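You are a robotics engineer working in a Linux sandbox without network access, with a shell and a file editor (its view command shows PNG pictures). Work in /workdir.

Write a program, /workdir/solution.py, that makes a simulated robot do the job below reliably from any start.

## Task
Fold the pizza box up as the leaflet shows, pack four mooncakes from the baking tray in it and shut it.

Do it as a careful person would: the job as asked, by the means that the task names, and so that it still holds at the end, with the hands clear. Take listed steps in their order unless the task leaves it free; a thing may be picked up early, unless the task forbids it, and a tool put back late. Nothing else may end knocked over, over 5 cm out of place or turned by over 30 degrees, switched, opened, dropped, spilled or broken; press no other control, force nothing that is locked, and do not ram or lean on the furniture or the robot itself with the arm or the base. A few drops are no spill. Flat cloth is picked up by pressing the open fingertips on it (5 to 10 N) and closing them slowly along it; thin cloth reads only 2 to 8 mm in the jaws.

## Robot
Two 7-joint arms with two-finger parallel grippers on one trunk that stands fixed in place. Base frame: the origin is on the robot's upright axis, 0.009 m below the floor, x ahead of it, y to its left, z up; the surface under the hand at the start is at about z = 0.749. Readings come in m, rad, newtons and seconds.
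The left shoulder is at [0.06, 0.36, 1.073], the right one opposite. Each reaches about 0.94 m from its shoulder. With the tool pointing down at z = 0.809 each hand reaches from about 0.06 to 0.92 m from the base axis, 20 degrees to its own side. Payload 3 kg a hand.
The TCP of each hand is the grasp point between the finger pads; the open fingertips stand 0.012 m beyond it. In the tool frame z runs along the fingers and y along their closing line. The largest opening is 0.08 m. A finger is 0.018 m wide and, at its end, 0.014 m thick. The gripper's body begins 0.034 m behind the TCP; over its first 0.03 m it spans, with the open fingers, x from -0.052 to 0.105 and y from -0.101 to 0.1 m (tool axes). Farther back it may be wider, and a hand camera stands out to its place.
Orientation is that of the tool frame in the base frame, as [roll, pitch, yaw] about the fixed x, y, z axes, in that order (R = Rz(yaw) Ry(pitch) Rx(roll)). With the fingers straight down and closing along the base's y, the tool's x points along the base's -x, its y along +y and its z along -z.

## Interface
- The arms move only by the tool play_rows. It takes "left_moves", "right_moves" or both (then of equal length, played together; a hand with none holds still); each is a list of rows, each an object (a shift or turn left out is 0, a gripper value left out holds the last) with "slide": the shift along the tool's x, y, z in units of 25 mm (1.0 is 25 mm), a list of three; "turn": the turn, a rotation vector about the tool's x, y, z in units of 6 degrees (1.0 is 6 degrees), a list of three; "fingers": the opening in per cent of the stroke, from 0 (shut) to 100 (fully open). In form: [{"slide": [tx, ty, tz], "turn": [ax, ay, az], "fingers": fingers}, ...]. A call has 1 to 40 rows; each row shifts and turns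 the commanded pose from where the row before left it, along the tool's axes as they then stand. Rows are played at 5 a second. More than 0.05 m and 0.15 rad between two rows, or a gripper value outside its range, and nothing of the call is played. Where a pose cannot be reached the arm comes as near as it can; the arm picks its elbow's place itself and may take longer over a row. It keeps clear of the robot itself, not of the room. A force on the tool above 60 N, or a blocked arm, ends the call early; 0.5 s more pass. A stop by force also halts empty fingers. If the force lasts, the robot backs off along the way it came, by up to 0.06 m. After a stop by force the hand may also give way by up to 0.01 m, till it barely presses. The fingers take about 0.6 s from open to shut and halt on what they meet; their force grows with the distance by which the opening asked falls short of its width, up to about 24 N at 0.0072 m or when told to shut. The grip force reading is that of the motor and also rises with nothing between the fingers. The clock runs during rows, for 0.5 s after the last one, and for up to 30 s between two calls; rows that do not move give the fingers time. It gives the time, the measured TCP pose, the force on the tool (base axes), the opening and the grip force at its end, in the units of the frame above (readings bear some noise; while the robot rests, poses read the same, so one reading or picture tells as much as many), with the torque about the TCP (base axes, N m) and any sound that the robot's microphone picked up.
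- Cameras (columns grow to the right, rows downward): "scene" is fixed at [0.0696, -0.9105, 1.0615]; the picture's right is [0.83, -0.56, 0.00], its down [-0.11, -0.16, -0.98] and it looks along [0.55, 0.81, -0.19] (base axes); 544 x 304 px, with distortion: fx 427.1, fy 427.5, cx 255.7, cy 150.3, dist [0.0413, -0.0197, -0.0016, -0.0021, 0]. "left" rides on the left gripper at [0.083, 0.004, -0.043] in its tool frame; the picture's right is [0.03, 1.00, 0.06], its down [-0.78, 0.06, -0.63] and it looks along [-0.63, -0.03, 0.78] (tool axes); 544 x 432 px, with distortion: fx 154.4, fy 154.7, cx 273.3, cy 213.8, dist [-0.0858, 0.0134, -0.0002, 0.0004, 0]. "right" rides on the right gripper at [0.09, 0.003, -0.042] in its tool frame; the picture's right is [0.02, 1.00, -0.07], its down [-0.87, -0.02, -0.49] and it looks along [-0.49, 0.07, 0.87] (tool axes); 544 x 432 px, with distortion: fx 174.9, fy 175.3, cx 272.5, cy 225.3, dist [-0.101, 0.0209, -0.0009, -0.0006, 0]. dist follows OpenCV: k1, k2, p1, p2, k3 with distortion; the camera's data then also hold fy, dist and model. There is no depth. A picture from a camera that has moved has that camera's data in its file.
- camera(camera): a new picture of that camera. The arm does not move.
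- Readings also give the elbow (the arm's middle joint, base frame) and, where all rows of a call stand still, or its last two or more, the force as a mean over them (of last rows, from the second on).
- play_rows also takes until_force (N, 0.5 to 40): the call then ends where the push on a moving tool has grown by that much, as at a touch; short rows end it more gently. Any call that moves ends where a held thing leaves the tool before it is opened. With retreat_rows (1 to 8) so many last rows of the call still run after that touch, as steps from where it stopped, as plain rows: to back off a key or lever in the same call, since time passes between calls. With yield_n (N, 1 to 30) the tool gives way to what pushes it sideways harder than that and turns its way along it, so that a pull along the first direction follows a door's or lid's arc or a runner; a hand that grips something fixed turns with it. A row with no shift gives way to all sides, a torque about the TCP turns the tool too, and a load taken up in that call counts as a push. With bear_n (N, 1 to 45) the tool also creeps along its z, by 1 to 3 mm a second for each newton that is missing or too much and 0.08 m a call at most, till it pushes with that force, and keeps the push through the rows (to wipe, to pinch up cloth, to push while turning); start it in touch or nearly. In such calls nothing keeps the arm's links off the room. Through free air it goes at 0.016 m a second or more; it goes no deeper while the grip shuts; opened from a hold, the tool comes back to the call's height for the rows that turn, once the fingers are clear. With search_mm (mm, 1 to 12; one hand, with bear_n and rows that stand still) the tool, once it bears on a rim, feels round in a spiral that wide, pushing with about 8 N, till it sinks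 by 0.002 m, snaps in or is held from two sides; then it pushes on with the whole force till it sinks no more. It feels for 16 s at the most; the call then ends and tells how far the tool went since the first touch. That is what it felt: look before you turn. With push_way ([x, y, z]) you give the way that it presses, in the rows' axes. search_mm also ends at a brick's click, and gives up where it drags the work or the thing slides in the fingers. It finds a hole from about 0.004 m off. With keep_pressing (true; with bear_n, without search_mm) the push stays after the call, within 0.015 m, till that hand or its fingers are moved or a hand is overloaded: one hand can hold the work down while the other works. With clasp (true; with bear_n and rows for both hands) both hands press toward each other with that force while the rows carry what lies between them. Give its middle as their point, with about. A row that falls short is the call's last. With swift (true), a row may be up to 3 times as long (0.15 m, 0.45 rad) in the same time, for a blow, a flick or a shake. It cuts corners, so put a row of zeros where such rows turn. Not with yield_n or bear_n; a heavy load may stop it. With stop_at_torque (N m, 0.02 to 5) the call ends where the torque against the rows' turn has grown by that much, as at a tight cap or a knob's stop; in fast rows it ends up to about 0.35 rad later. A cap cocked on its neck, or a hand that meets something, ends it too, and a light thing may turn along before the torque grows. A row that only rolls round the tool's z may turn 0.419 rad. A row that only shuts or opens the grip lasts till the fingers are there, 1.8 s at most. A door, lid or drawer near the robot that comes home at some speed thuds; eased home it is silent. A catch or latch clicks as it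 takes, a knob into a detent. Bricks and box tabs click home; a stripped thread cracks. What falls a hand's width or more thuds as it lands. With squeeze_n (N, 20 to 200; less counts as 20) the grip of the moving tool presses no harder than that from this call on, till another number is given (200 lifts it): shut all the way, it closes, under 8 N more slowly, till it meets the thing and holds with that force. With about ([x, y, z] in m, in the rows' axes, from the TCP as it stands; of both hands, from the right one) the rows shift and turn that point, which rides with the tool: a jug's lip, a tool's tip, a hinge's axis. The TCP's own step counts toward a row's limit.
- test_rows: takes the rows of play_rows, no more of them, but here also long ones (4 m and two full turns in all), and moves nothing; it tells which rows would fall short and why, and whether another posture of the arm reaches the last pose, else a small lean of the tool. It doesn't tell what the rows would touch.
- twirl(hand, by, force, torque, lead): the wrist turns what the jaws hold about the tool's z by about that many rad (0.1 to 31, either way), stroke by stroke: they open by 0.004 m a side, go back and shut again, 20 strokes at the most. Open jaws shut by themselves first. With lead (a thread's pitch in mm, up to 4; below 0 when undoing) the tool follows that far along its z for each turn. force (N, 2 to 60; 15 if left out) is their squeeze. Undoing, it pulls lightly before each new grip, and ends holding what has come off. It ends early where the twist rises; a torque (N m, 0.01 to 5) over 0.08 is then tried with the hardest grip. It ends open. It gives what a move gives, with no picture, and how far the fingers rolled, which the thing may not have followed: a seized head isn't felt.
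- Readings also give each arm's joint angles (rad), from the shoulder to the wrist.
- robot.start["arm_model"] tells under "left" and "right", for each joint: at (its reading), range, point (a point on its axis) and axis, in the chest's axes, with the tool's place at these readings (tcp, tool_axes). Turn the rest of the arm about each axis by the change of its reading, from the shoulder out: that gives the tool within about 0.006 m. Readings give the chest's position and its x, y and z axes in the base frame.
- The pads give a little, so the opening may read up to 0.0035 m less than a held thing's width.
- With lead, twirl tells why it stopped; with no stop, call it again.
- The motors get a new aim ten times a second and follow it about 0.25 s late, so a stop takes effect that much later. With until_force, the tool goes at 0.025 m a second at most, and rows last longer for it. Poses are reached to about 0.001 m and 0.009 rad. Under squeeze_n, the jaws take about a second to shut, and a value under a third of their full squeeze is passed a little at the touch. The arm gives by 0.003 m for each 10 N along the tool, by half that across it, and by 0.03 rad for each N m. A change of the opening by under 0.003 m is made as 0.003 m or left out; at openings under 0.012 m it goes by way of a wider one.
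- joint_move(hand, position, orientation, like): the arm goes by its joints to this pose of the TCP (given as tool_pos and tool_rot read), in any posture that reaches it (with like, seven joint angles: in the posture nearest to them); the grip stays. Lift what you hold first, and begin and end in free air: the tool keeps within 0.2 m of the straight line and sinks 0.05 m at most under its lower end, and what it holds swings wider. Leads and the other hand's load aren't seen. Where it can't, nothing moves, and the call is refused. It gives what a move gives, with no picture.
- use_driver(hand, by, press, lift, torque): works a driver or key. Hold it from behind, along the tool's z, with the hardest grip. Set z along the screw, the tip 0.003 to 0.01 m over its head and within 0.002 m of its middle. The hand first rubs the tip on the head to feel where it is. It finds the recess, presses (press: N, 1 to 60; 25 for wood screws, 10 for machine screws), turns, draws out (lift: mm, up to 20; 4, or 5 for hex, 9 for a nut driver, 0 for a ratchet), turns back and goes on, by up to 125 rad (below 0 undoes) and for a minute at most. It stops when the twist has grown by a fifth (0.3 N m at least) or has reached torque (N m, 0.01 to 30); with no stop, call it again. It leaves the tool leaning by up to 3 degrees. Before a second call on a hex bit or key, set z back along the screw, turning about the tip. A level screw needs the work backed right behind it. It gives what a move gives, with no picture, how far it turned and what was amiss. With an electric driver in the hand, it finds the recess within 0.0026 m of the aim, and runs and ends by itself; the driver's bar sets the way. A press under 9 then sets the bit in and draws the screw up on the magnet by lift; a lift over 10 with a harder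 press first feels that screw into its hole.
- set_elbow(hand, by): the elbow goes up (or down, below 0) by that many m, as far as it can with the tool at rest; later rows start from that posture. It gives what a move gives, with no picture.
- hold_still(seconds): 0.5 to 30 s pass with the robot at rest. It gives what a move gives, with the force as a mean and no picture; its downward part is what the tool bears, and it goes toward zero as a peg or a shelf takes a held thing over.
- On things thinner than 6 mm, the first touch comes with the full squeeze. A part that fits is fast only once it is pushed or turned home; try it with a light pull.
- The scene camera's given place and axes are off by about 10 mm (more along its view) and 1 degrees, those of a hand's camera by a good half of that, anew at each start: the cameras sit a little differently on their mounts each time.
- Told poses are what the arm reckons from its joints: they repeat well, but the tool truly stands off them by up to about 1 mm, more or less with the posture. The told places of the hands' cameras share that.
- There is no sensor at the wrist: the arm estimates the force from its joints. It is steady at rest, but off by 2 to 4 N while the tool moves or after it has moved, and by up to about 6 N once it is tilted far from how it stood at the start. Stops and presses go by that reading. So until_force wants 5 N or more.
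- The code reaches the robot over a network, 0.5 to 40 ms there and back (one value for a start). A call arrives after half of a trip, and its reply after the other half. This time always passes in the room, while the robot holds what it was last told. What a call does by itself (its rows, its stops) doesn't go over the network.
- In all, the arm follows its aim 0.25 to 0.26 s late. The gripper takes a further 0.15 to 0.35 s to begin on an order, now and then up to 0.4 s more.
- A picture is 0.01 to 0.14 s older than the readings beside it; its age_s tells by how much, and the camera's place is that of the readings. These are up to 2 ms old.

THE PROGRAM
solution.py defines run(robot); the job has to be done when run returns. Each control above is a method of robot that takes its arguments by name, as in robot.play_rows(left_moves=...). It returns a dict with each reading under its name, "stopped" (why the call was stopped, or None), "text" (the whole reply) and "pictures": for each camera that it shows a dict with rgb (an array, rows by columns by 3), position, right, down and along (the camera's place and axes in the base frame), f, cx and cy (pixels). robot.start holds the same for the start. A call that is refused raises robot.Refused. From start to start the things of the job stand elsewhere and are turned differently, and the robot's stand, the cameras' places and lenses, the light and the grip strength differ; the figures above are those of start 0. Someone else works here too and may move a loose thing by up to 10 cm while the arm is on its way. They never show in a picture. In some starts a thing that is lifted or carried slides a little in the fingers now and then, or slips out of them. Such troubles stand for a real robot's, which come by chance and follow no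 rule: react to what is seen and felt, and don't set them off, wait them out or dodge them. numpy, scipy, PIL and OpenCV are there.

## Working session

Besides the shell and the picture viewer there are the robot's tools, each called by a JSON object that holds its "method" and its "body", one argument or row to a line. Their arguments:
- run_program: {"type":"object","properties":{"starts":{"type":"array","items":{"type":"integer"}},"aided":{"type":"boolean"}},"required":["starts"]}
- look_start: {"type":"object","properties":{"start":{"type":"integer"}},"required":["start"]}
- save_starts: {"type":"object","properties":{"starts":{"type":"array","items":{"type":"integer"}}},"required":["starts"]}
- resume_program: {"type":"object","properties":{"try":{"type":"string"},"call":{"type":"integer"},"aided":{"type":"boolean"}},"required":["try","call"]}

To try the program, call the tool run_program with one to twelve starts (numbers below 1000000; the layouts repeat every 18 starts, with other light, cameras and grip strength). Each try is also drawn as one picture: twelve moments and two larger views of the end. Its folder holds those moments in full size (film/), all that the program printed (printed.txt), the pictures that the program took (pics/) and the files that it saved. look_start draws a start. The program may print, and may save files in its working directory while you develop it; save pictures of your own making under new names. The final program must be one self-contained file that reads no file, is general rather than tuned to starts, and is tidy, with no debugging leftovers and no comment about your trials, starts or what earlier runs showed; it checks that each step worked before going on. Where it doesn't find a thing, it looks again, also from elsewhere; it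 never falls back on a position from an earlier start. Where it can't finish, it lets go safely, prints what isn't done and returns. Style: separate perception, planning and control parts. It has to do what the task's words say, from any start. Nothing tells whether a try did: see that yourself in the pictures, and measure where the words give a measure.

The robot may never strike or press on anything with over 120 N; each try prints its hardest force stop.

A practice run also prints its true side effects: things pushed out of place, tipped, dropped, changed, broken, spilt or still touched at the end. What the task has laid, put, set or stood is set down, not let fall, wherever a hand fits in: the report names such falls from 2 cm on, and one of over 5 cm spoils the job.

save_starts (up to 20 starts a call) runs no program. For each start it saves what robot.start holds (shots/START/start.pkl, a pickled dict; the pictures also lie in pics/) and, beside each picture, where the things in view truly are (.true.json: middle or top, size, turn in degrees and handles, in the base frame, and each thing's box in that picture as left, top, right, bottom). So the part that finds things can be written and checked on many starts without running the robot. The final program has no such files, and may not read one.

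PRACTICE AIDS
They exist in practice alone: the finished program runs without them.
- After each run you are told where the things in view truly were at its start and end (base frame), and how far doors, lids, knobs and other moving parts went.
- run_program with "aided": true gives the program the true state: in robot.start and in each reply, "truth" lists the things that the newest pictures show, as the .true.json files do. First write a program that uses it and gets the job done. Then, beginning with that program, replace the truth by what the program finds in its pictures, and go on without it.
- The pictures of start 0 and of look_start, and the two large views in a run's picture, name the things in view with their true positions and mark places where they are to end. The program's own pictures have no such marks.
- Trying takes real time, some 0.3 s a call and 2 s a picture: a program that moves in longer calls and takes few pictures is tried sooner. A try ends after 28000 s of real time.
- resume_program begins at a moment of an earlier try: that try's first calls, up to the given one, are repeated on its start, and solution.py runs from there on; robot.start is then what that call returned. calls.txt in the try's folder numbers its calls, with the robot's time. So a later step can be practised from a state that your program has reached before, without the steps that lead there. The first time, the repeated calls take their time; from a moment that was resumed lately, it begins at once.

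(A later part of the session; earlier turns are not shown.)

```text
truly, at the start (base frame, m): pizza box middle [0.562, -0.139, 0.75], turned -159.0 degrees; mooncake middle [0.57, 0.201, 0.764], turned 138.0 degrees; pizza box inside top [0.562, -0.141, 0.752], turned -159.0 degrees; mooncake middle [0.432, 0.214, 0.764], turned 69.0 degrees; mooncake middle [0.504, 0.127, 0.764], turned -104.0 degrees; mooncake middle [0.471, 0.26, 0.764], turned -56.0 degrees; baking tray middle [0.503, 0.195, 0.755], turned 46.0 degrees; pizza box right side middle [0.463, -0.176, 0.75], turned to 0.0 degrees (shut 90.0, open 0.0); pizza box right front ear middle [0.423, -0.071, 0.75], turned to -0.0 degrees (shut 90.0, open 0.0); pizza box front wall middle [0.523, -0.035, 0.75], turned to -0.0 degrees (shut 90.0, open 0.0); pizza box right back ear middle [0.502, -0.279, 0.75], turned to 0.0 degrees (shut 90.0, open 0.0); pizza box back wall middle [0.601, -0.243, 0.75], turned to -0.0 degrees (shut 90.0, open 0.0); pizza box wall top middle [0.513, -0.01, 0.75], turned to -0.0 degrees (shut 90.0, open 0.0); pizza box inner wall middle [0.504, 0.015, 0.75], turned to 0.0 degrees (shut 90.0, open 0.0); pizza box left side middle [0.661, -0.102, 0.75], turned to 0.0 degrees (shut 90.0, open 0.0); pizza box left front ear middle [0.621, 0.003, 0.75], turned to -0.0 degrees (shut 90.0, open 0.0)
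truly, at the end (base frame, m): pizza box wall top middle [0.51, -0.125, 0.798], turned to 89.4 degrees (shut 90.0, open 0.0); pizza box lid middle [0.524, -0.212, 0.797], turned to 91.0 degrees (shut 90.0, open 0.0); pizza box right lid wing middle [0.449, -0.221, 0.778], turned to 95.4 degrees (shut 90.0, open 0.0); pizza box lid flap middle [0.511, -0.132, 0.776], turned to 89.2 degrees (shut 90.0, open 0.0); pizza box inner wall middle [0.511, -0.129, 0.775], turned to 89.7 degrees (shut 90.0, open 0.0); pizza box front wall middle [0.51, -0.122, 0.775], turned to 89.4 degrees (shut 90.0, open 0.0); pizza box right side middle [0.443, -0.22, 0.775], turned to 91.4 degrees (shut 90.0, open 0.0); pizza box back wall middle [0.537, -0.293, 0.775], turned to 90.0 degrees (shut 90.0, open 0.0); pizza box left side middle [0.604, -0.194, 0.775], turned to 89.2 degrees (shut 90.0, open 0.0); box leaflet middle [0.809, -0.042, 0.882], turned -80.0 degrees; baking tray middle [0.503, 0.195, 0.755], turned 46.0 degrees
truly, parts that move: pizza box right side turns from 90 (shut) to 0 (open) degrees: 0 at the start, 0 to 139.2 on the way, 91.4 at the end; pizza box right front ear turns from 90 (shut) to 0 (open) degrees: -0 at the start, -6.7 to 139.4 on the way, 89.6 at the end; pizza box front wall turns from 90 (shut) to 0 (open) degrees: -0 at the start, -0 to 90.7 on the way, 89.4 at the end; pizza box right back ear turns from 90 (shut) to 0 (open) degrees: 0 at the start, -6.8 to 162.2 on the way, 89.6 at the end; pizza box back wall turns from 90 (shut) to 0 (open) degrees: -0 at the start, -0.4 to 90.5 on the way, 90 at the end; pizza box wall top turns from 90 (shut) to 0 (open) degrees: -0 at the start, -0 to 96.3 on the way, 89.4 at the end; pizza box inner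 wall turns from 90 (shut) to 0 (open) degrees: 0 at the start, 0 to 100.6 on the way, 89.7 at the end; pizza box left side turns from 90 (shut) to 0 (open) degrees: 0 at the start, 0 to 99.8 on the way, 89.2 at the end

start 307: the program ran to its end; ended at 778 s after 452 calls; force stops 0; side effects: none; picture: runs/109_start307/film.png
truly, at the start (base frame, m): pizza box middle [0.492, -0.052, 0.736], turned -160.0 degrees; mooncake middle [0.471, 0.386, 0.75], turned -133.0 degrees; pizza box inside top [0.492, -0.053, 0.737], turned -160.0 degrees; mooncake middle [0.488, 0.298, 0.75], turned -169.0 degrees; mooncake middle [0.416, 0.323, 0.75], turned -77.0 degrees; mooncake middle [0.53, 0.36, 0.75], turned 72.0 degrees; box leaflet middle [0.793, 0.057, 0.867], turned -76.0 degrees; pizza box left side middle [0.591, -0.015, 0.736], turned to 0.0 degrees (shut 90.0, open 0.0); baking tray middle [0.484, 0.346, 0.741], turned -116.0 degrees; pizza box left front ear middle [0.552, 0.09, 0.736], turned to -0.0 degrees (shut 90.0, open 0.0); pizza box left back ear middle [0.628, -0.119, 0.736], turned to 0.0 degrees (shut 90.0, open 0.0); pizza box front wall middle [0.454, 0.053, 0.736], turned to -0.0 degrees (shut 90.0, open 0.0); pizza box wall top middle [0.444, 0.078, 0.736], turned to -0.0 degrees (shut 90.0, open 0.0); pizza box back wall middle [0.53, -0.156, 0.736], turned to -0.0 degrees (shut 90.0, open 0.0); pizza box inner wall middle [0.435, 0.104, 0.736], turned to 0.0 degrees (shut 90.0, open 0.0); pizza box left lid wing middle [0.657, -0.225, 0.736], turned to 0.0 degrees (shut 90.0, open 0.0)
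truly, at the end (base frame, m): pizza box middle [0.574, -0.159, 0.736], turned -171.0 degrees; pizza box wall top middle [0.561, -0.076, 0.784], turned to 86.9 degrees (shut 90.0, open 0.0); pizza box lid middle [0.575, -0.164, 0.782], turned to 92.0 degrees (shut 90.0, open 0.0); pizza box right lid wing middle [0.5, -0.173, 0.764], turned to 95.7 degrees (shut 90.0, open 0.0); pizza box lid flap middle [0.562, -0.084, 0.761], turned to 88.1 degrees (shut 90.0, open 0.0); pizza box inner wall middle [0.562, -0.08, 0.761], turned to 92.2 degrees (shut 90.0, open 0.0); pizza box right side middle [0.494, -0.171, 0.76], turned to 90.7 degrees (shut 90.0, open 0.0); pizza box front wall middle [0.561, -0.073, 0.76], turned to 89.4 degrees (shut 90.0, open 0.0); pizza box back wall middle [0.587, -0.244, 0.76], turned to 89.3 degrees (shut 90.0, open 0.0); pizza box left lid wing middle [0.649, -0.15, 0.764], turned to 94.3 degrees (shut 90.0, open 0.0); pizza box left side middle [0.655, -0.146, 0.76], turned to 89.3 degrees (shut 90.0, open 0.0); box leaflet middle [0.793, 0.057, 0.867], turned -76.0 degrees
truly, parts that move: pizza box left side turns from 90 (shut) to 0 (open) degrees: 0 at the start, 0 to 102.9 on the way, 89.3 at the end; pizza box left front ear turns from 90 (shut) to 0 (open) degrees: -0 at the start, -0 to 142 on the way, 89.6 at the end; pizza box left back ear turns from 90 (shut) to 0 (open) degrees: 0 at the start, 0 to 157.4 on the way, 89.5 at the end; pizza box front wall turns from 90 (shut) to 0 (open) degrees: -0 at the start, -0 to 91.2 on the way, 89.4 at the end; pizza box wall top turns from 90 (shut) to 0 (open) degrees: -0 at the start, -0 to 90.9 on the way, 86.9 at the end; pizza box back wall turns from 90 (shut) to 0 (open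) degrees: -0 at the start, -0.3 to 90.5 on the way, 89.3 at the end; pizza box inner wall turns from 90 (shut) to 0 (open) degrees: 0 at the start, 0 to 111.8 on the way, 92.2 at the end; pizza box left lid wing turns from 90 (shut) to 0 (open) degrees: 0 at the start, 0 to 158.9 on the way, 94.3 at the end

start 308: the program ran to its end; ended at 759 s after 452 calls; force stops 0; side effects: none; picture: runs/109_start308/film.png
truly, at the start (base frame, m): pizza box middle [0.503, -0.211, 0.739], turned 164.0 degrees; mooncake middle [0.573, 0.108, 0.752], turned -115.0 degrees; pizza box inside top [0.503, -0.212, 0.74], turned 164.0 degrees; mooncake middle [0.708, 0.095, 0.752], turned -38.0 degrees; mooncake middle [0.632, 0.057, 0.752], turned -168.0 degrees; mooncake middle [0.631, 0.19, 0.752], turned 169.0 degrees; pizza box left side middle [0.605, -0.239, 0.739], turned to 0.0 degrees (shut 90.0, open 0.0); pizza box front wall middle [0.533, -0.104, 0.739], turned to -0.0 degrees (shut 90.0, open 0.0); pizza box left front ear middle [0.635, -0.131, 0.739], turned to -0.0 degrees (shut 90.0, open 0.0); pizza box wall top middle [0.541, -0.078, 0.739], turned to -0.0 degrees (shut 90.0, open 0.0); pizza box inner wall middle [0.548, -0.052, 0.739], turned to 0.0 degrees (shut 90.0, open 0.0); pizza box back wall middle [0.474, -0.317, 0.739], turned to -0.0 degrees (shut 90.0, open 0.0); pizza box right side middle [0.402, -0.182, 0.739], turned to 0.0 degrees (shut 90.0, open 0.0); pizza box left back ear middle [0.575, -0.345, 0.739], turned to 0.0 degrees (shut 90.0, open 0.0); pizza box right front ear middle [0.432, -0.074, 0.739], turned to -0.0 degrees (shut 90.0, open 0.0); pizza box right back ear middle [0.372, -0.289, 0.739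], turned to 0.0 degrees (shut 90.0, open 0.0)
truly, at the end (base frame, m): pizza box inside top [0.471, -0.245, 0.74], turned -167.0 degrees; pizza box wall top middle [0.453, -0.162, 0.787], turned to 85.4 degrees (shut 90.0, open 0.0); pizza box lid middle [0.473, -0.25, 0.783], turned to 94.8 degrees (shut 90.0, open 0.0); pizza box right lid wing middle [0.399, -0.264, 0.765], turned to 94.9 degrees (shut 90.0, open 0.0); pizza box inner wall middle [0.454, -0.166, 0.764], turned to 93.7 degrees (shut 90.0, open 0.0); pizza box right side middle [0.392, -0.261, 0.763], turned to 90.9 degrees (shut 90.0, open 0.0); pizza box front wall middle [0.452, -0.159, 0.763], turned to 89.4 degrees (shut 90.0, open 0.0); pizza box lid flap middle [0.455, -0.17, 0.761], turned to 84.9 degrees (shut 90.0, open 0.0); pizza box back wall middle [0.49, -0.329, 0.763], turned to 87.5 degrees (shut 90.0, open 0.0); pizza box right back ear middle [0.437, -0.337, 0.762], turned to 89.5 degrees (shut 90.0, open 0.0); pizza box left side middle [0.551, -0.225, 0.763], turned to 89.6 degrees (shut 90.0, open 0.0); box leaflet middle [0.814, -0.306, 0.87], turned -85.0 degrees; baking tray middle [0.632, 0.104, 0.743], turned -142.0 degrees
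truly, parts that move: pizza box left side turns from 90 (shut) to 0 (open) degrees: 0 at the start, 0 to 98.1 on the way, 89.6 at the end; pizza box front wall turns from 90 (shut) to 0 (open) degrees: -0 at the start, -0 to 90.7 on the way, 89.4 at the end; pizza box left front ear turns from 90 (shut) to 0 (open) degrees: -0 at the start, -0 to 135.6 on the way, 89.6 at the end; pizza box wall top turns from 90 (shut) to 0 (open) degrees: -0 at the start, -0 to 90.9 on the way, 85.4 at the end; pizza box inner wall turns from 90 (shut) to 0 (open) degrees: 0 at the start, 0 to 123.2 on the way, 93.7 at the end; pizza box back wall turns from 90 (shut) to 0 (open) degrees: -0 at the start, -0.4 to 90.5 on the way, 87.5 at the end; pizza box right side turns from 90 (shut) to 0 (open) degrees: 0 at the start, 0 to 139 on the way, 90.9 at the end; pizza box left back ear turns from 90 (shut) to 0 (open) degrees: 0 at the start, 0 to 157.1 on the way, 89.6 at the end

start 309: the program ran to its end; ended at 784 s after 465 calls; force stops 0; side effects: none; picture: runs/109_start309/film.png
truly, at the start (base frame, m): pizza box middle [0.547, -0.151, 0.75], turned -174.0 degrees; mooncake middle [0.572, 0.394, 0.764], turned -102.0 degrees; pizza box inside top [0.547, -0.153, 0.751], turned -174.0 degrees; mooncake middle [0.516, 0.327, 0.764], turned 44.0 degrees; mooncake middle [0.444, 0.368, 0.764], turned -19.0 degrees; mooncake middle [0.51, 0.455, 0.764], turned -117.0 degrees; pizza box right front ear middle [0.43, -0.051, 0.75], turned to -0.0 degrees (shut 90.0, open 0.0); pizza box front wall middle [0.535, -0.041, 0.75], turned to -0.0 degrees (shut 90.0, open 0.0); pizza box wall top middle [0.532, -0.014, 0.75], turned to -0.0 degrees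 (shut 90.0, open 0.0); pizza box inner wall middle [0.529, 0.013, 0.75], turned to 0.0 degrees (shut 90.0, open 0.0); pizza box right side middle [0.442, -0.163, 0.75], turned to 0.0 degrees (shut 90.0, open 0.0); pizza box left front ear middle [0.64, -0.029, 0.75], turned to -0.0 degrees (shut 90.0, open 0.0); pizza box left side middle [0.652, -0.14, 0.75], turned to 0.0 degrees (shut 90.0, open 0.0); pizza box right back ear middle [0.453, -0.272, 0.75], turned to 0.0 degrees (shut 90.0, open 0.0); pizza box back wall middle [0.558, -0.262, 0.75], turned to -0.0 degrees (shut 90.0, open 0.0); baking tray middle [0.497, 0.396, 0.755], turned -41.0 degrees
truly, at the end (base frame, m): pizza box wall top middle [0.549, -0.087, 0.798], turned to 87.9 degrees (shut 90.0, open 0.0); pizza box lid middle [0.565, -0.176, 0.795], turned to 94.2 degrees (shut 90.0, open 0.0); pizza box right lid wing middle [0.49, -0.188, 0.777], turned to 93.8 degrees (shut 90.0, open 0.0); pizza box inner wall middle [0.549, -0.091, 0.774], turned to 91.2 degrees (shut 90.0, open 0.0); pizza box right side middle [0.484, -0.184, 0.774], turned to 90.5 degrees (shut 90.0, open 0.0); pizza box lid flap middle [0.55, -0.096, 0.773], turned to 85.5 degrees (shut 90.0, open 0.0); pizza box front wall middle [0.548, -0.084, 0.774], turned to 89.4 degrees (shut 90.0, open 0.0); pizza box back wall middle [0.58, -0.256, 0.774], turned to 87.5 degrees (shut 90.0, open 0.0); pizza box left side middle [0.644, -0.154, 0.774], turned to 89.5 degrees (shut 90.0, open 0.0); box leaflet middle [0.843, -0.056, 0.881], turned -66.0 degrees
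truly, parts that move: pizza box right front ear turns from 90 (shut) to 0 (open) degrees: -0 at the start, -6.7 to 139.1 on the way, 89.6 at the end; pizza box front wall turns from 90 (shut) to 0 (open) degrees: -0 at the start, -0 to 90.7 on the way, 89.4 at the end; pizza box wall top turns from 90 (shut) to 0 (open) degrees: -0 at the start, -0 to 93 on the way, 87.9 at the end; pizza box inner wall turns from 90 (shut) to 0 (open) degrees: 0 at the start, 0 to 106.9 on the way, 91.2 at the end; pizza box right side turns from 90 (shut) to 0 (open) degrees: 0 at the start, 0 to 139.2 on the way, 90.5 at the end; pizza box left front ear turns from 90 (shut) to 0 (open) degrees: -0 at the start, -0 to 136.3 on the way, 89.6 at the end; pizza box left side turns from 90 (shut) to 0 (open) degrees: 0 at the start, 0 to 97.8 on the way, 89.5 at the end; pizza box right back ear turns from 90 (shut) to 0 (open) degrees: 0 at the start, -6.8 to 157.8 on the way, 89.5 at the end

start 310: the program ran to its end; ended at 757 s after 441 calls; force stops 0; side effects: none; picture: runs/109_start310/film.png
truly, at the start (base frame, m): pizza box middle [0.556, -0.194, 0.734], turned 116.0 degrees; mooncake middle [0.559, 0.111, 0.748], turned -72.0 degrees; pizza box inside top [0.555, -0.195, 0.736], turned 116.0 degrees; mooncake middle [0.64, 0.153, 0.748], turned -3.0 degrees; mooncake middle [0.58, 0.169, 0.748], turned -127.0 degrees; mooncake middle [0.645, 0.086, 0.748], turned -27.0 degrees; baking tray middle [0.611, 0.132, 0.739], turned -15.0 degrees; pizza box front wall middle [0.656, -0.146, 0.734], turned to -0.0 degrees (shut 90.0, open 0.0); pizza box wall top middle [0.681, -0.135, 0.734], turned to 0.0 degrees (shut 90.0, open 0.0);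 blue tray middle [0.681, 0.507, 0.754], turned -54.0 degrees; box leaflet middle [0.837, -0.278, 0.866], turned -100.0 degrees; pizza box inner wall middle [0.705, -0.123, 0.734], turned to 0.0 degrees (shut 90.0, open 0.0); pizza box left front ear middle [0.703, -0.241, 0.734], turned to -0.0 degrees (shut 90.0, open 0.0); pizza box left side middle [0.602, -0.29, 0.734], turned to -0.0 degrees (shut 90.0, open 0.0); pizza box right front ear middle [0.612, -0.05, 0.734], turned to 0.0 degrees (shut 90.0, open 0.0); pizza box right side middle [0.51, -0.099, 0.734], turned to 0.0 degrees (shut 90.0, open 0.0)
truly, at the end (base frame, m): pizza box middle [0.494, -0.224, 0.734], turned -176.0 degrees; pizza box wall top middle [0.489, -0.14, 0.783], turned to 88.4 degrees (shut 90.0, open 0.0); pizza box lid middle [0.494, -0.231, 0.782], turned to 93.2 degrees (shut 90.0, open 0.0); pizza box right lid wing middle [0.418, -0.232, 0.763], turned to 94.2 degrees (shut 90.0, open 0.0); pizza box lid flap middle [0.489, -0.149, 0.761], turned to 86.5 degrees (shut 90.0, open 0.0); pizza box right side middle [0.412, -0.229, 0.759], turned to 90.3 degrees (shut 90.0, open 0.0); pizza box inner wall middle [0.489, -0.144, 0.759], turned to 90.7 degrees (shut 90.0, open 0.0); pizza box front wall middle [0.488, -0.137, 0.759], turned to 89.4 degrees (shut 90.0, open 0.0); pizza box back wall middle [0.499, -0.311, 0.759], turned to 87.4 degrees (shut 90.0, open 0.0); pizza box left side middle [0.575, -0.219, 0.759], turned to 89.3 degrees (shut 90.0, open 0.0); box leaflet middle [0.837, -0.278, 0.866], turned -100.0 degrees; baking tray middle [0.611, 0.132, 0.739], turned -15.0 degrees
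truly, parts that move: pizza box front wall turns from 90 (shut) to 0 (open) degrees: -0 at the start, -0 to 90.7 on the way, 89.4 at the end; pizza box wall top turns from 90 (shut) to 0 (open) degrees: 0 at the start, 0 to 96.4 on the way, 88.4 at the end; pizza box inner wall turns from 90 (shut) to 0 (open) degrees: 0 at the start, 0 to 106.5 on the way, 90.7 at the end; pizza box left front ear turns from 90 (shut) to 0 (open) degrees: -0 at the start, -0 to 136.6 on the way, 89.6 at the end; pizza box left side turns from 90 (shut) to 0 (open) degrees: -0 at the start, -0 to 98.4 on the way, 89.3 at the end; pizza box right front ear turns from 90 (shut) to 0 (open) degrees: 0 at the start, -6.5 to 140.8 on the way, 89.6 at the end; pizza box right side turns from 90 (shut) to 0 (open) degrees: 0 at the start, 0 to 139.1 on the way, 90.3 at the end; pizza box back wall turns from 90 (shut) to 0 (open) degrees: 0 at the start, -0.5 to 90.5 on the way, 87.4 at the end

start 311: the program ran to its end; ended at 704 s after 413 calls; force stops 0; side effects: mooncake was let fall 4 cm into its place; picture: runs/109_start311/film.png
truly, at the start (base frame, m): pizza box middle [0.557, 0.0, 0.749], turned -179.0 degrees; mooncake middle [0.578, 0.317, 0.763], turned -34.0 degrees; pizza box inside top [0.557, -0.001, 0.75], turned -179.0 degrees; mooncake middle [0.552, 0.43, 0.763], turned 82.0 degrees; mooncake middle [0.515, 0.331, 0.763], turned -74.0 degrees; mooncake middle [0.651, 0.358, 0.763], turned 170.0 degrees; pizza box right side middle [0.451, -0.002, 0.749], turned to 0.0 degrees (shut 90.0, open 0.0); pizza box right back ear middle [0.453, -0.112, 0.749], turned to 0.0 degrees (shut 90.0, open 0.0); pizza box back wall middle [0.559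, -0.11, 0.749], turned to -0.0 degrees (shut 90.0, open 0.0); baking tray middle [0.579, 0.363, 0.753], turned -120.0 degrees; pizza box right front ear middle [0.449, 0.111, 0.749], turned to -0.0 degrees (shut 90.0, open 0.0); pizza box right lid wing middle [0.465, -0.221, 0.749], turned to 0.0 degrees (shut 90.0, open 0.0); pizza box front wall middle [0.554, 0.111, 0.749], turned to -0.0 degrees (shut 90.0, open 0.0); pizza box lid middle [0.561, -0.216, 0.749], turned to 0.0 degrees (shut 90.0, open 0.0); pizza box left side middle [0.662, 0.003, 0.749], turned to 0.0 degrees (shut 90.0, open 0.0); pizza box left back ear middle [0.664, -0.108, 0.749], turned to 0.0 degrees (shut 90.0, open 0.0)
truly, at the end (base frame, m): pizza box middle [0.587, -0.152, 0.749], turned -171.0 degrees; mooncake middle [0.618, -0.175, 0.762], turned -90.0 degrees; pizza box inside top [0.587, -0.153, 0.75], turned -171.0 degrees; mooncake middle [0.565, -0.185, 0.762], turned 63.0 degrees; mooncake middle [0.613, -0.119, 0.762], turned -131.0 degrees; mooncake middle [0.55, 0.368, 0.763], turned 80.0 degrees; baking tray middle [0.58, 0.362, 0.753], turned -120.0 degrees; pizza box lid flap middle [0.625, -0.397, 0.903], turned to 52.3 degrees (shut 90.0, open 0.0); pizza box wall top middle [0.574, -0.069, 0.797], turned to 89.0 degrees (shut 90.0, open 0.0); pizza box front wall middle [0.574, -0.066, 0.773], turned to 89.4 degrees (shut 90.0, open 0.0); pizza box left lid wing middle [0.689, -0.315, 0.848], turned to 94.5 degrees (shut 90.0, open 0.0); pizza box inner wall middle [0.575, -0.073, 0.773], turned to 90.2 degrees (shut 90.0, open 0.0); pizza box lid middle [0.616, -0.336, 0.831], turned to -0.1 degrees (shut 90.0, open 0.0); pizza box right lid wing middle [0.54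, -0.338, 0.848], turned to 94.0 degrees (shut 90.0, open 0.0); pizza box left side middle [0.668, -0.139, 0.773], turned to 89.1 degrees (shut 90.0, open 0.0)
truly, parts that move: pizza box right side turns from 90 (shut) to 0 (open) degrees: 0 at the start, 0 to 139 on the way, 90.7 at the end; pizza box right back ear turns from 90 (shut) to 0 (open) degrees: 0 at the start, -6.6 to 158.2 on the way, 87.4 at the end; pizza box back wall turns from 90 (shut) to 0 (open) degrees: -0 at the start, -0.4 to 40.1 on the way, 39.7 at the end; pizza box right front ear turns from 90 (shut) to 0 (open) degrees: -0 at the start, -6.4 to 140.6 on the way, 89.6 at the end; pizza box right lid wing turns from 90 (shut) to 0 (open) degrees: 0 at the start, 0 to 158.4 on the way, 94 at the end; pizza box front wall turns from 90 (shut) to 0 (open) degrees: -0 at the start, -0 to 90.7 on the way, 89.4 at the end; pizza box lid turns from 90 (shut) to 0 (open) degrees: 0 at the start, -4.5 to 8.3 on the way, -0.1 at the end; pizza box left side turns from 90 (shut) to 0 (open) degrees: 0 at the start, 0 to 97.4 on the way, 89.1 at the end
Stopped: row 1 steps farther than a row can; nothing moved.  Not done: pack the cakes; shut the lid; check.
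```

```bash
cd /workdir && cat src/control.py; tail -60 runs/109_start311/calls.txt | cut -c1-220; ls runs/109_start311/pics | tail -40
```

```text
# ---------------------------------------------------------------------------
# Control
# ---------------------------------------------------------------------------

ROWS_A_SECOND, ROWS_A_CALL = 5.0, 40


class Arms:
    """Plays paths of tool poses in the base frame and keeps the latest readings."""

    def __init__(self, robot, kinematics):
        self.robot = robot
        self.kinematics = kinematics
        self.reading = robot.start
        self.aim = {hand: self.pose(hand) for hand in HANDS}
        self.holding = dict.fromkeys(HANDS, False)
        self.clicks = 0

    def pose(self, hand):
        pose = shift(*np.multiply(self.reading[hand + "_tool_pos"], 1000.0))
        pose[:3, :3] = Rotation.from_euler("xyz", self.reading[hand + "_tool_rot"]).as_matrix()
        return pose

    def joints(self, hand):
        return np.array(self.reading[hand + "_joint angles"], float)

    def opening(self, hand):
        return 1000.0 * self.reading[hand + "_gripper_width"]

    def lag(self, hand):
        """How far the tool is held off its aim."""
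        return self.pose(hand)[:3, 3] - self.aim[hand][:3, 3]

    def settle(self, hand):
        """Takes the pose of a free hand as its aim, if the two have come apart."""
        if np.linalg.norm(self.lag(hand)) > 2.2:
            self.aim[hand] = self.pose(hand)

    def _note(self, reply):
        self.reading = reply
        self.clicks += reply["text"].count("click")

    def _rows(self, hand, poses):
        return [{"slide": (apply(inverse(a), b[:3, 3]) / 25.0).tolist(),
                 "turn": (rotation_between(a, b) / 6.0).tolist()} for a, b in zip([self.aim[hand]] + poses, poses)]

    def move(self, paths, speed=200.0, spin=40.0, opening=None, **options):
        """Moves the hands along {hand: [poses]} at `speed` mm/s and `spin` degrees/s at most."""
        steps = cut_paths(self.aim, paths, speed / ROWS_A_SECOND, spin / ROWS_A_SECOND)
        while any(steps.values()):
            rows = {hand + "_moves": self._rows(hand, poses[:ROWS_A_CALL]) for hand, poses in steps.items()}
            if opening is not None:
                for moves in rows.values():
                    moves[0]["fingers"] = 100.0 * opening / FULL_OPENING
            self._note(self.robot.play_rows(**rows, **options))
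            short = self.reading["stopped"] or ("out of reach" in self.reading["text"] and "out of reach")
            for hand, poses in steps.items():
                self.aim[hand] = self.pose(hand) if short else poses[:ROWS_A_CALL][-1]
            brushed = short and re.search(r"row (\d+) \((\w+) hand\): the held thing left", short)
            if short and (not brushed or self.holding[brushed[2]] and self.opening(brushed[2]) < 1.5):
                raise Stopped("a move ended early (%s)" % short)
            steps = {hand: poses[int(brushed[1]) if brushed else ROWS_A_CALL:] for hand, poses in steps.items()}

    def grip(self, hand, opening, holding=False):
        self._note(self.robot.play_rows(**{hand + "_moves": [{"fingers": 100.0 * opening / FULL_OPENING}, {}, {}]}))
        self.holding[hand] = holding
        if self.reading["stopped"]:
            self.aim[hand] = self.pose(hand)

    def grip_softly(self, hand, gap):
        """Closes on something soft.

        The fingers move by whole millimetres and press on if they end wider than asked.  So their place between
        two readings is gauged first, from the way they round a half step, and a little more is asked than is meant.
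        """
        width = self.opening(hand)
        for step, doubt in ((-4.5, 0.12), (4.5, 0.06)):
            self.grip(hand, width + step)
            width += step + np.copysign(0.5 - doubt, self.opening(hand) - width - step)
        self.grip(hand, width - round(width - gap) + 0.33, holding=True)

    def wait(self, seconds):
        self._note(self.robot.hold_still(seconds=seconds))

    def feel_grip(self, hand):
        """The force between the fingers, as the mean of a few readings."""
        forces = []
        for _ in range(4):
            self.wait(0.5)
            forces.append(self.reading[hand + "_finger_force"])
        return np.mean(forces)

    def reach(self, hand, pose, opening=None, swivel=None):
        """Goes straight to a pose, rolling the wrist the way its range allows, and takes the planned posture."""
        arm, start = self.kinematics[hand], self.aim[hand]
        posture, _ = arm.solve(pose, swivel or SWIVEL[hand])
        roll = wrap(yaw_of(inverse(start) @ pose))
        needed = -arm.side * np.degrees(posture[6] - self.joints(hand)[6])
        roll += 360.0 * round((needed - roll) / 360.0)
        self.move({hand: [blend(start, pose @ turn("z", -roll), share) @ turn("z", share * roll)
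                          for share in (1 / 3, 2 / 3, 1.0)]}, opening=opening)
        if np.abs(posture - self.joints(hand)).max() > 0.12:
            self._take_posture(hand, posture)

    def _take_posture(self, hand, posture):
        """Swings the arm about its tool, by steps so small that the fingers stay in their place."""
        pose, start = self.aim[hand], self.joints(hand)
        postures = np.linspace(start, posture, 2 + int(np.abs(posture - start).max() / 0.4))[1:]
        poses = self.kinematics[hand].forward(postures)[0]
        poses[:, :3, 3], poses[-1] = pose[:3, 3], pose
        try:
            for joints, between in zip(postures, poses):
                self._note(self.robot.joint_move(
                    hand=hand, position=(between[:3, 3] / 1000.0).tolist(), like=joints.tolist(),
                    orientation=Rotation.from_matrix(between[:3, :3]).as_euler("xyz").tolist()))
                self.aim[hand] = between
        except self.robot.Refused:
            self.move({hand: [pose]})

    def feel_down(self, hand, depth):
        """Lowers a hand until it touches, and gives the height of its tips there; None if it touches nothing."""
        try:
            self.move({hand: [shift(z=-depth) @ self.aim[hand]]}, 9.0, until_force=7.0)
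        except Stopped:
            self.move({hand: [shift(z=-2.5) @ self.aim[hand]]}, 15.0)
            if self.lag(hand)[2] > 1.3:
                return apply(self.pose(hand), TIP)[2]
        return None


class Eyes:
    """Takes the hands' pictures and keeps what has been learnt about the cameras' mounts."""

    def __init__(self, arms, pictures):
        self.arms = arms
        self.mounts = {hand: inverse(arms.pose(hand)) @ camera_pose(pictures[hand]) for hand in HANDS}
        self.corrections = {hand: np.zeros(6) for hand in HANDS}

    def view(self, hand):
        arms, other = self.arms, RIGHT if hand == LEFT else LEFT
        hiding = [shape for each in HANDS
                  for shape in gripper_shapes(arms.pose(each), arms.opening(each), arms.holding[each])]
        hiding += [middle + 1.15 * radius * BALL
                   for middle, radius in zip(*arms.kinematics[other].balls(arms.joints(other)))]
        picture = arms.robot.camera(camera=hand)["pictures"][hand]
        return View(picture, self.corrections[hand], gripper_shapes(arms.pose(hand), arms.opening(hand)), hiding)

    def look_at(self, hand, target, bearing, slant, distance):
        self.arms.reach(hand, looking(self.mounts[hand], target, bearing, slant, distance), FULL_OPENING)
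        return self.view(hand)


class Bench(Work):
    """Carries the steps out with the robot."""

    def __init__(self, arms, eyes, box):
        super().__init__(box, {hand: inverse(box.frame) @ arms.aim[hand] for hand in HANDS})
        self.arms, self.eyes = arms, eyes
        self.slip = {}
        self.level = dict.fromkeys(HANDS, 0.0)

    def _in_base(self, hand, pose):
        return self.box.frame @ shift(z=self.level[hand]) @ pose @ self.slip.get(hand, np.eye(4))

    def believe(self, box):
        """Takes a new measure of the box; a hand that holds it goes on holding it where it does."""
        self.box = box
        for hand, aim in self.arms.aim.items():
            if hand in self.slip:
                self.slip[hand] = self.slip[hand] @ inverse(self._in_base(hand, self.last[hand])) @ aim
            else:
                self.last[hand] = inverse(self._in_base(hand, np.eye(4))) @ aim

    def play(self, paths, speed, spin=40.0, opening=None):
        self.arms.move({hand: [self._in_base(hand, pose) for pose in path] for hand, path in paths.items()},
                       speed, spin, opening)
        super().play(paths, speed, spin, opening)

    def reach(self, hand, pose, opening=None, swivel=None):
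        self.arms.reach(hand, self._in_base(hand, pose), opening, swivel)
        super().reach(hand, pose, opening)

    def carry(self, route):
        paths = {hand: [frame @ inverse(self.box.frame) @ self.arms.aim[hand] for frame in route] for hand in HANDS}
        self.arms.move(paths, 60.0, 15.0)
        self.box = Box(route[-1], self.box.angles)

    def grip(self, hand, opening):
        self.arms.grip(hand, opening)
        self.last[hand] = self.last[hand] @ self.slip.pop(hand, np.eye(4))
        super().grip(hand, opening)

    def guide(self, hand, gap):
        for slack in (0.0, 1.0, 3.0):
            self.grip(hand, gap + 10.0)
            self.arms.grip_softly(hand, gap + slack)
            if self.arms.feel_grip(hand) < 15.0:
                break
        super().guide(hand, gap)

    def pinch(self, hand, part, thickness=(1.5, 5.0)):
        self.arms.grip(hand, 0.0, holding=True)
        self.slip.setdefault(hand, np.eye(4))
        self.opening[hand] = self.arms.opening(hand)
        if not thickness[0] < self.opening[hand] < thickness[1]:
            self.grip(hand, 44.0)
            self.go(hand, [self.last[hand] @ shift(z=-70)], 60)
            raise Missed("the fingers missed the " + part)

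    def wait(self, seconds):
        self.arms.wait(seconds)

    def feel_table(self, hand, through=0.0):
        height = self.arms.feel_down(hand, 12.0)
        level = 0.0 if height is None else max(height - through - self.box.frame[2, 3], -1.5)
        self.go(hand, [self.last[hand]], 30)
        if level > 2.4:
            self.together(*([shift(z=100) @ self.last[each]] for each in HANDS), 100)
            raise Missed("the fingers came down on the blank")
        self.level[hand] = level

    def lag(self, hand):
        return self.arms.lag(hand) @ self.box.frame[:3, :3]

    def clicks(self):
        return self.arms.clicks

    def look(self, hands, spread=()):
        views = [self.eyes.view(hand) for hand in hands]
        for hand in hands:
            self.arms.settle(hand)
        play = 0.7 if self.slip else 3.0
        narrow = {"x": play, "y": play, "yaw": play / 2, **dict(spread)}
        box, share = fit_outline(views, self.box, narrow)
        if share < 0.6:
            for hand in hands:
                self.by(hand, (0, 0, 60))
                views.append(self.eyes.view(hand))
                self.by(hand, (0, 0, -60))
            wide = {name: 3.0 * size for name, size in narrow.items()}
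            if not self.slip:
                wide.update(x=50.0, y=50.0, yaw=12.0)
            near, far = (fit_outline(views, guess, narrow) for guess in (self.box, search_box(views, self.box, wide)))
            box, share = far if far[1] > near[1] + 0.1 else near
        self.require(share > 0.4, "the box does not look as it should")
        self.believe(Box(frames_at([place_of(box.frame)], self.box.frame[2, 3])[0], box.angles))
        return views

    def verify(self, hand, angles, spread=(), tolerance=15.0):
        before = self.box.angles
        self.expect(angles)
        views = self.look([hand], {**dict.fromkeys(angles, 10.0), **dict(spread)})
        for name, angle in angles.items():
            undone = {name: before[name] - self.box.angles[name]}
            if np.subtract(*cover_scores(views, self.box, [undone, {}])) > 100.0:
                self.box = self.box.changed(undone)
            short = np.sign(angle - before[name]) * (angle - self.box.angles[name])
            self.require(short < tolerance, "the %s has not stayed as it was folded" % name, Missed)

    def require(self, condition, problem, outcome=Failed):
        if not condition:
            raise outcome(problem)


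class Packer:
    """Takes the cakes into the box with the left hand."""

    def __init__(self, work, scene, crust):
        self.work, self.scene, self.crust = work, scene, crust
        self.arms, self.eyes = work.arms, work.eyes
        self.table = work.box.frame[2, 3]
        self.size = ()
        self.gap = None

    def _beyond_walls(self, points):
        return np.abs(apply(inverse(self.work.box.frame), points)[..., :2]).max(axis=-1) - HALF_WIDTH

    def _foot(self, middle):
        point = np.array([*middle, self.table])
        in_tray = np.all(np.abs(apply(inverse(self.scene.tray), point)[:2]) < self.scene.tray_half)
        return point + (0.0, 0.0, TRAY_FLOOR * in_tray + CARD * (self._beyond_walls(point) < 0.0))

    def _spot(self, views, within, least):
        """Rough places of the cakes that the first view shows in a part of the plan."""
        found = search_cakes(views[:1], self.table, as_golden_as(self.crust), within)
        return [self._foot(middle) for middle, score in found if score > least]

    def _see(self, views, around, spread=()):
        """The cakes outside the box that the views show near a point, or None."""
        near = np.linalg.norm((PLAN - around)[..., :2], axis=2) < 180.0
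        feet = self._spot(views, near & (self._beyond_walls(PLAN) > 15.0), 0.38)
        spread = {**{(axis, number): 5.0 for axis in "xy" for number in range(len(feet))}, **dict(spread)}
        return fit_outline(views, Cakes(feet, *self.size), spread)[0] if feet else None

    def packed(self, expected):
        """Places, in the box's frame, of the cakes that lie in it; if some are missing, it looks from farther up."""
        for height in (150.0, 200.0):
            feet = self._spot(look_inside(self.work, height), self._beyond_walls(PLAN) < -12.0, 0.3)
            if len(feet) >= expected:
                break
        return [apply(inverse(self.work.box.frame), foot)[:2] for foot in feet]

    def find(self):
        """Looks for cakes outside the box: on the tray first, then on the way from it to the box."""
        tray, box = self.scene.tray[:3, 3], apply(self.work.box.frame, (-120, 0, 0))
        for share, bearing in ((0.0, 180), (0.5, 150), (1.0, 110), (0.0, 120)):
            target = tray + share * (box - tray)
            views = [self.eyes.look_at(LEFT, target, bearing, 10, 230)]
            cakes = self._see(views, target)
            if cakes and not self.size:
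                views += [self.eyes.look_at(LEFT, cakes.feet.mean(axis=0), *sight)
                          for sight in ((200, 30, 170), (110, 20, 160))]
                cakes = self._see(views, target, {"radius": 2.0, "height": 2.0})
                self.size, self.gap = (cakes.radius, cakes.height), 2 * cakes.radius - 1.0
            if cakes:
                return cakes
        raise Failed("no further cake was found")

    def approach(self, cakes):
        """Comes over a cake and makes sure that it lies under the fingers; gives the pose that grips it."""
        for _ in range(5):
            pose = choose_grip(self.arms.kinematics[LEFT], self.scene, cakes)
            self.arms.reach(LEFT, shift(z=75) @ pose, 2 * cakes.radius + 11.0)
            for _ in range(3):
                self.arms.move({LEFT: [shift(z=36) @ pose]})
                cakes = self._see([self.eyes.view(LEFT)], pose[:3, 3])
                offsets = [(foot - pose[:3, 3])[:2] for foot in cakes.feet] if cakes else []
                off = min(offsets, key=np.linalg.norm, default=np.inf)
                if np.linalg.norm(off) > 15.0:
                    break
                pose = shift(*off) @ pose
                if np.linalg.norm(off) < 5.0:
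                    return pose
            self.arms.move({LEFT: [shift(z=100) @ pose]})
            cakes = self.find()
        raise Failed("no cake lay where it had been seen")

    def take(self, pose):
        """Grips a cake no harder than needed: the gap is narrowed from try to try until the fingers feel it."""
        arms = self.arms
        arms.move({LEFT: [shift(z=20) @ pose, pose]}, 60.0)
        for gap in self.gap - np.arange(5):
            arms.grip_softly(LEFT, gap)
            force = arms.feel_grip(LEFT)
            if force > 1.5:
                self.gap = gap + (force > 4.0)
                return True
            arms.grip(LEFT, self.gap + 12.0)
        return False

    def put(self, slot):
        """Carries the cake low over the table into a slot, as long as the fingers feel it."""
        work, arms = self.work, self.arms
        hold = cake_hold(slot, 0.0)
        outside = shift(-140.0 - slot[0]) @ hold
        arms.move({LEFT: [shift(z=36) @ arms.aim[LEFT]]}, 80.0)
        work.reach(LEFT, shift(z=48) @ outside)
        work.look([LEFT], {"back": 3.0})
        work.go(LEFT, [shift(z=70) @ outside, shift(z=70) @ hold], 150)
        if arms.feel_grip(LEFT) > 0.5:
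            work.go(LEFT, [cake_hold(slot, CARD + CAKE_GRIP)], 60)

    def let_go(self):
        arms = self.arms
        arms.grip(LEFT, self.gap + 9.0)
        arms.move({LEFT: [shift(z=self.table + 100.0 - arms.aim[LEFT][2, 3]) @ arms.aim[LEFT]]}, 100.0)

    def pack(self):
        packed = self.packed(0)
        for _ in range(2 * len(SLOTS)):
            if self.take(self.approach(self.find())):
                self.put(free_slot(packed))
            self.let_go()
            packed = self.packed(len(packed) + 1)
            if len(packed) >= len(SLOTS):
                return
        raise Failed("not all cakes have come into the box")
353 624.1 s hold_still
354 625.7 s play_rows
355 627.0 s play_rows
356 628.3 s play_rows
357 630.0 s play_rows
358 630.1 s camera
359 633.7 s play_rows
360 634.9 s joint_move
361 636.1 s joint_move
362 636.1 s camera
363 638.0 s play_rows
364 638.8 s play_rows
365 638.8 s camera
366 640.2 s play_rows
367 641.6 s play_rows
368 642.9 s play_rows
369 644.4 s play_rows
370 645.4 s hold_still
371 646.5 s hold_still
372 647.5 s hold_still
373 648.5 s hold_still
374 649.6 s play_rows
375 653.2 s play_rows
376 654.2 s joint_move
377 655.3 s joint_move
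378 655.3 s camera
379 656.9 s play_rows
380 657.9 s hold_still
381 658.9 s hold_still
382 659.9 s hold_still
383 661.0 s hold_still
384 662.5 s play_rows
385 664.0 s play_rows
386 665.3 s play_rows
387 667.1 s play_rows
388 667.1 s camera
389 670.7 s play_rows
390 672.0 s joint_move
391 673.3 s joint_move
392 673.3 s camera
393 675.1 s play_rows
394 676.0 s joint_move
395 676.8 s play_rows
396 676.8 s camera
397 678.2 s play_rows
398 679.7 s play_rows
399 681.3 s play_rows
400 682.6 s play_rows
401 683.6 s hold_still
402 684.6 s hold_still
403 685.6 s hold_still
404 686.7 s hold_still
405 687.8 s play_rows
406 689.2 s play_rows
407 690.3 s play_rows
408 692.7 s play_rows
409 698.9 s play_rows
410 699.6 s play_rows
411 701.6 s play_rows
412 703.9 s play_rows
293_right.json
293_right.png
301_right.json
301_right.png
318_right.json
318_right.png
323_left.json
323_left.png
327_left.json
327_left.png
330_left.json
330_left.png
333_left.json
333_left.png
337_left.json
337_left.png
358_left.json
358_left.png
370_left.json
370_left.png
374_left.json
374_left.png
377_left.json
377_left.png
390_left.json
390_left.png
401_left.json
401_left.png
405_left.json
405_left.png
408_left.json
408_left.png
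422_left.json
422_left.png
432_left.json
432_left.png
436_left.json
436_left.png
440_left.json
440_left.png
```

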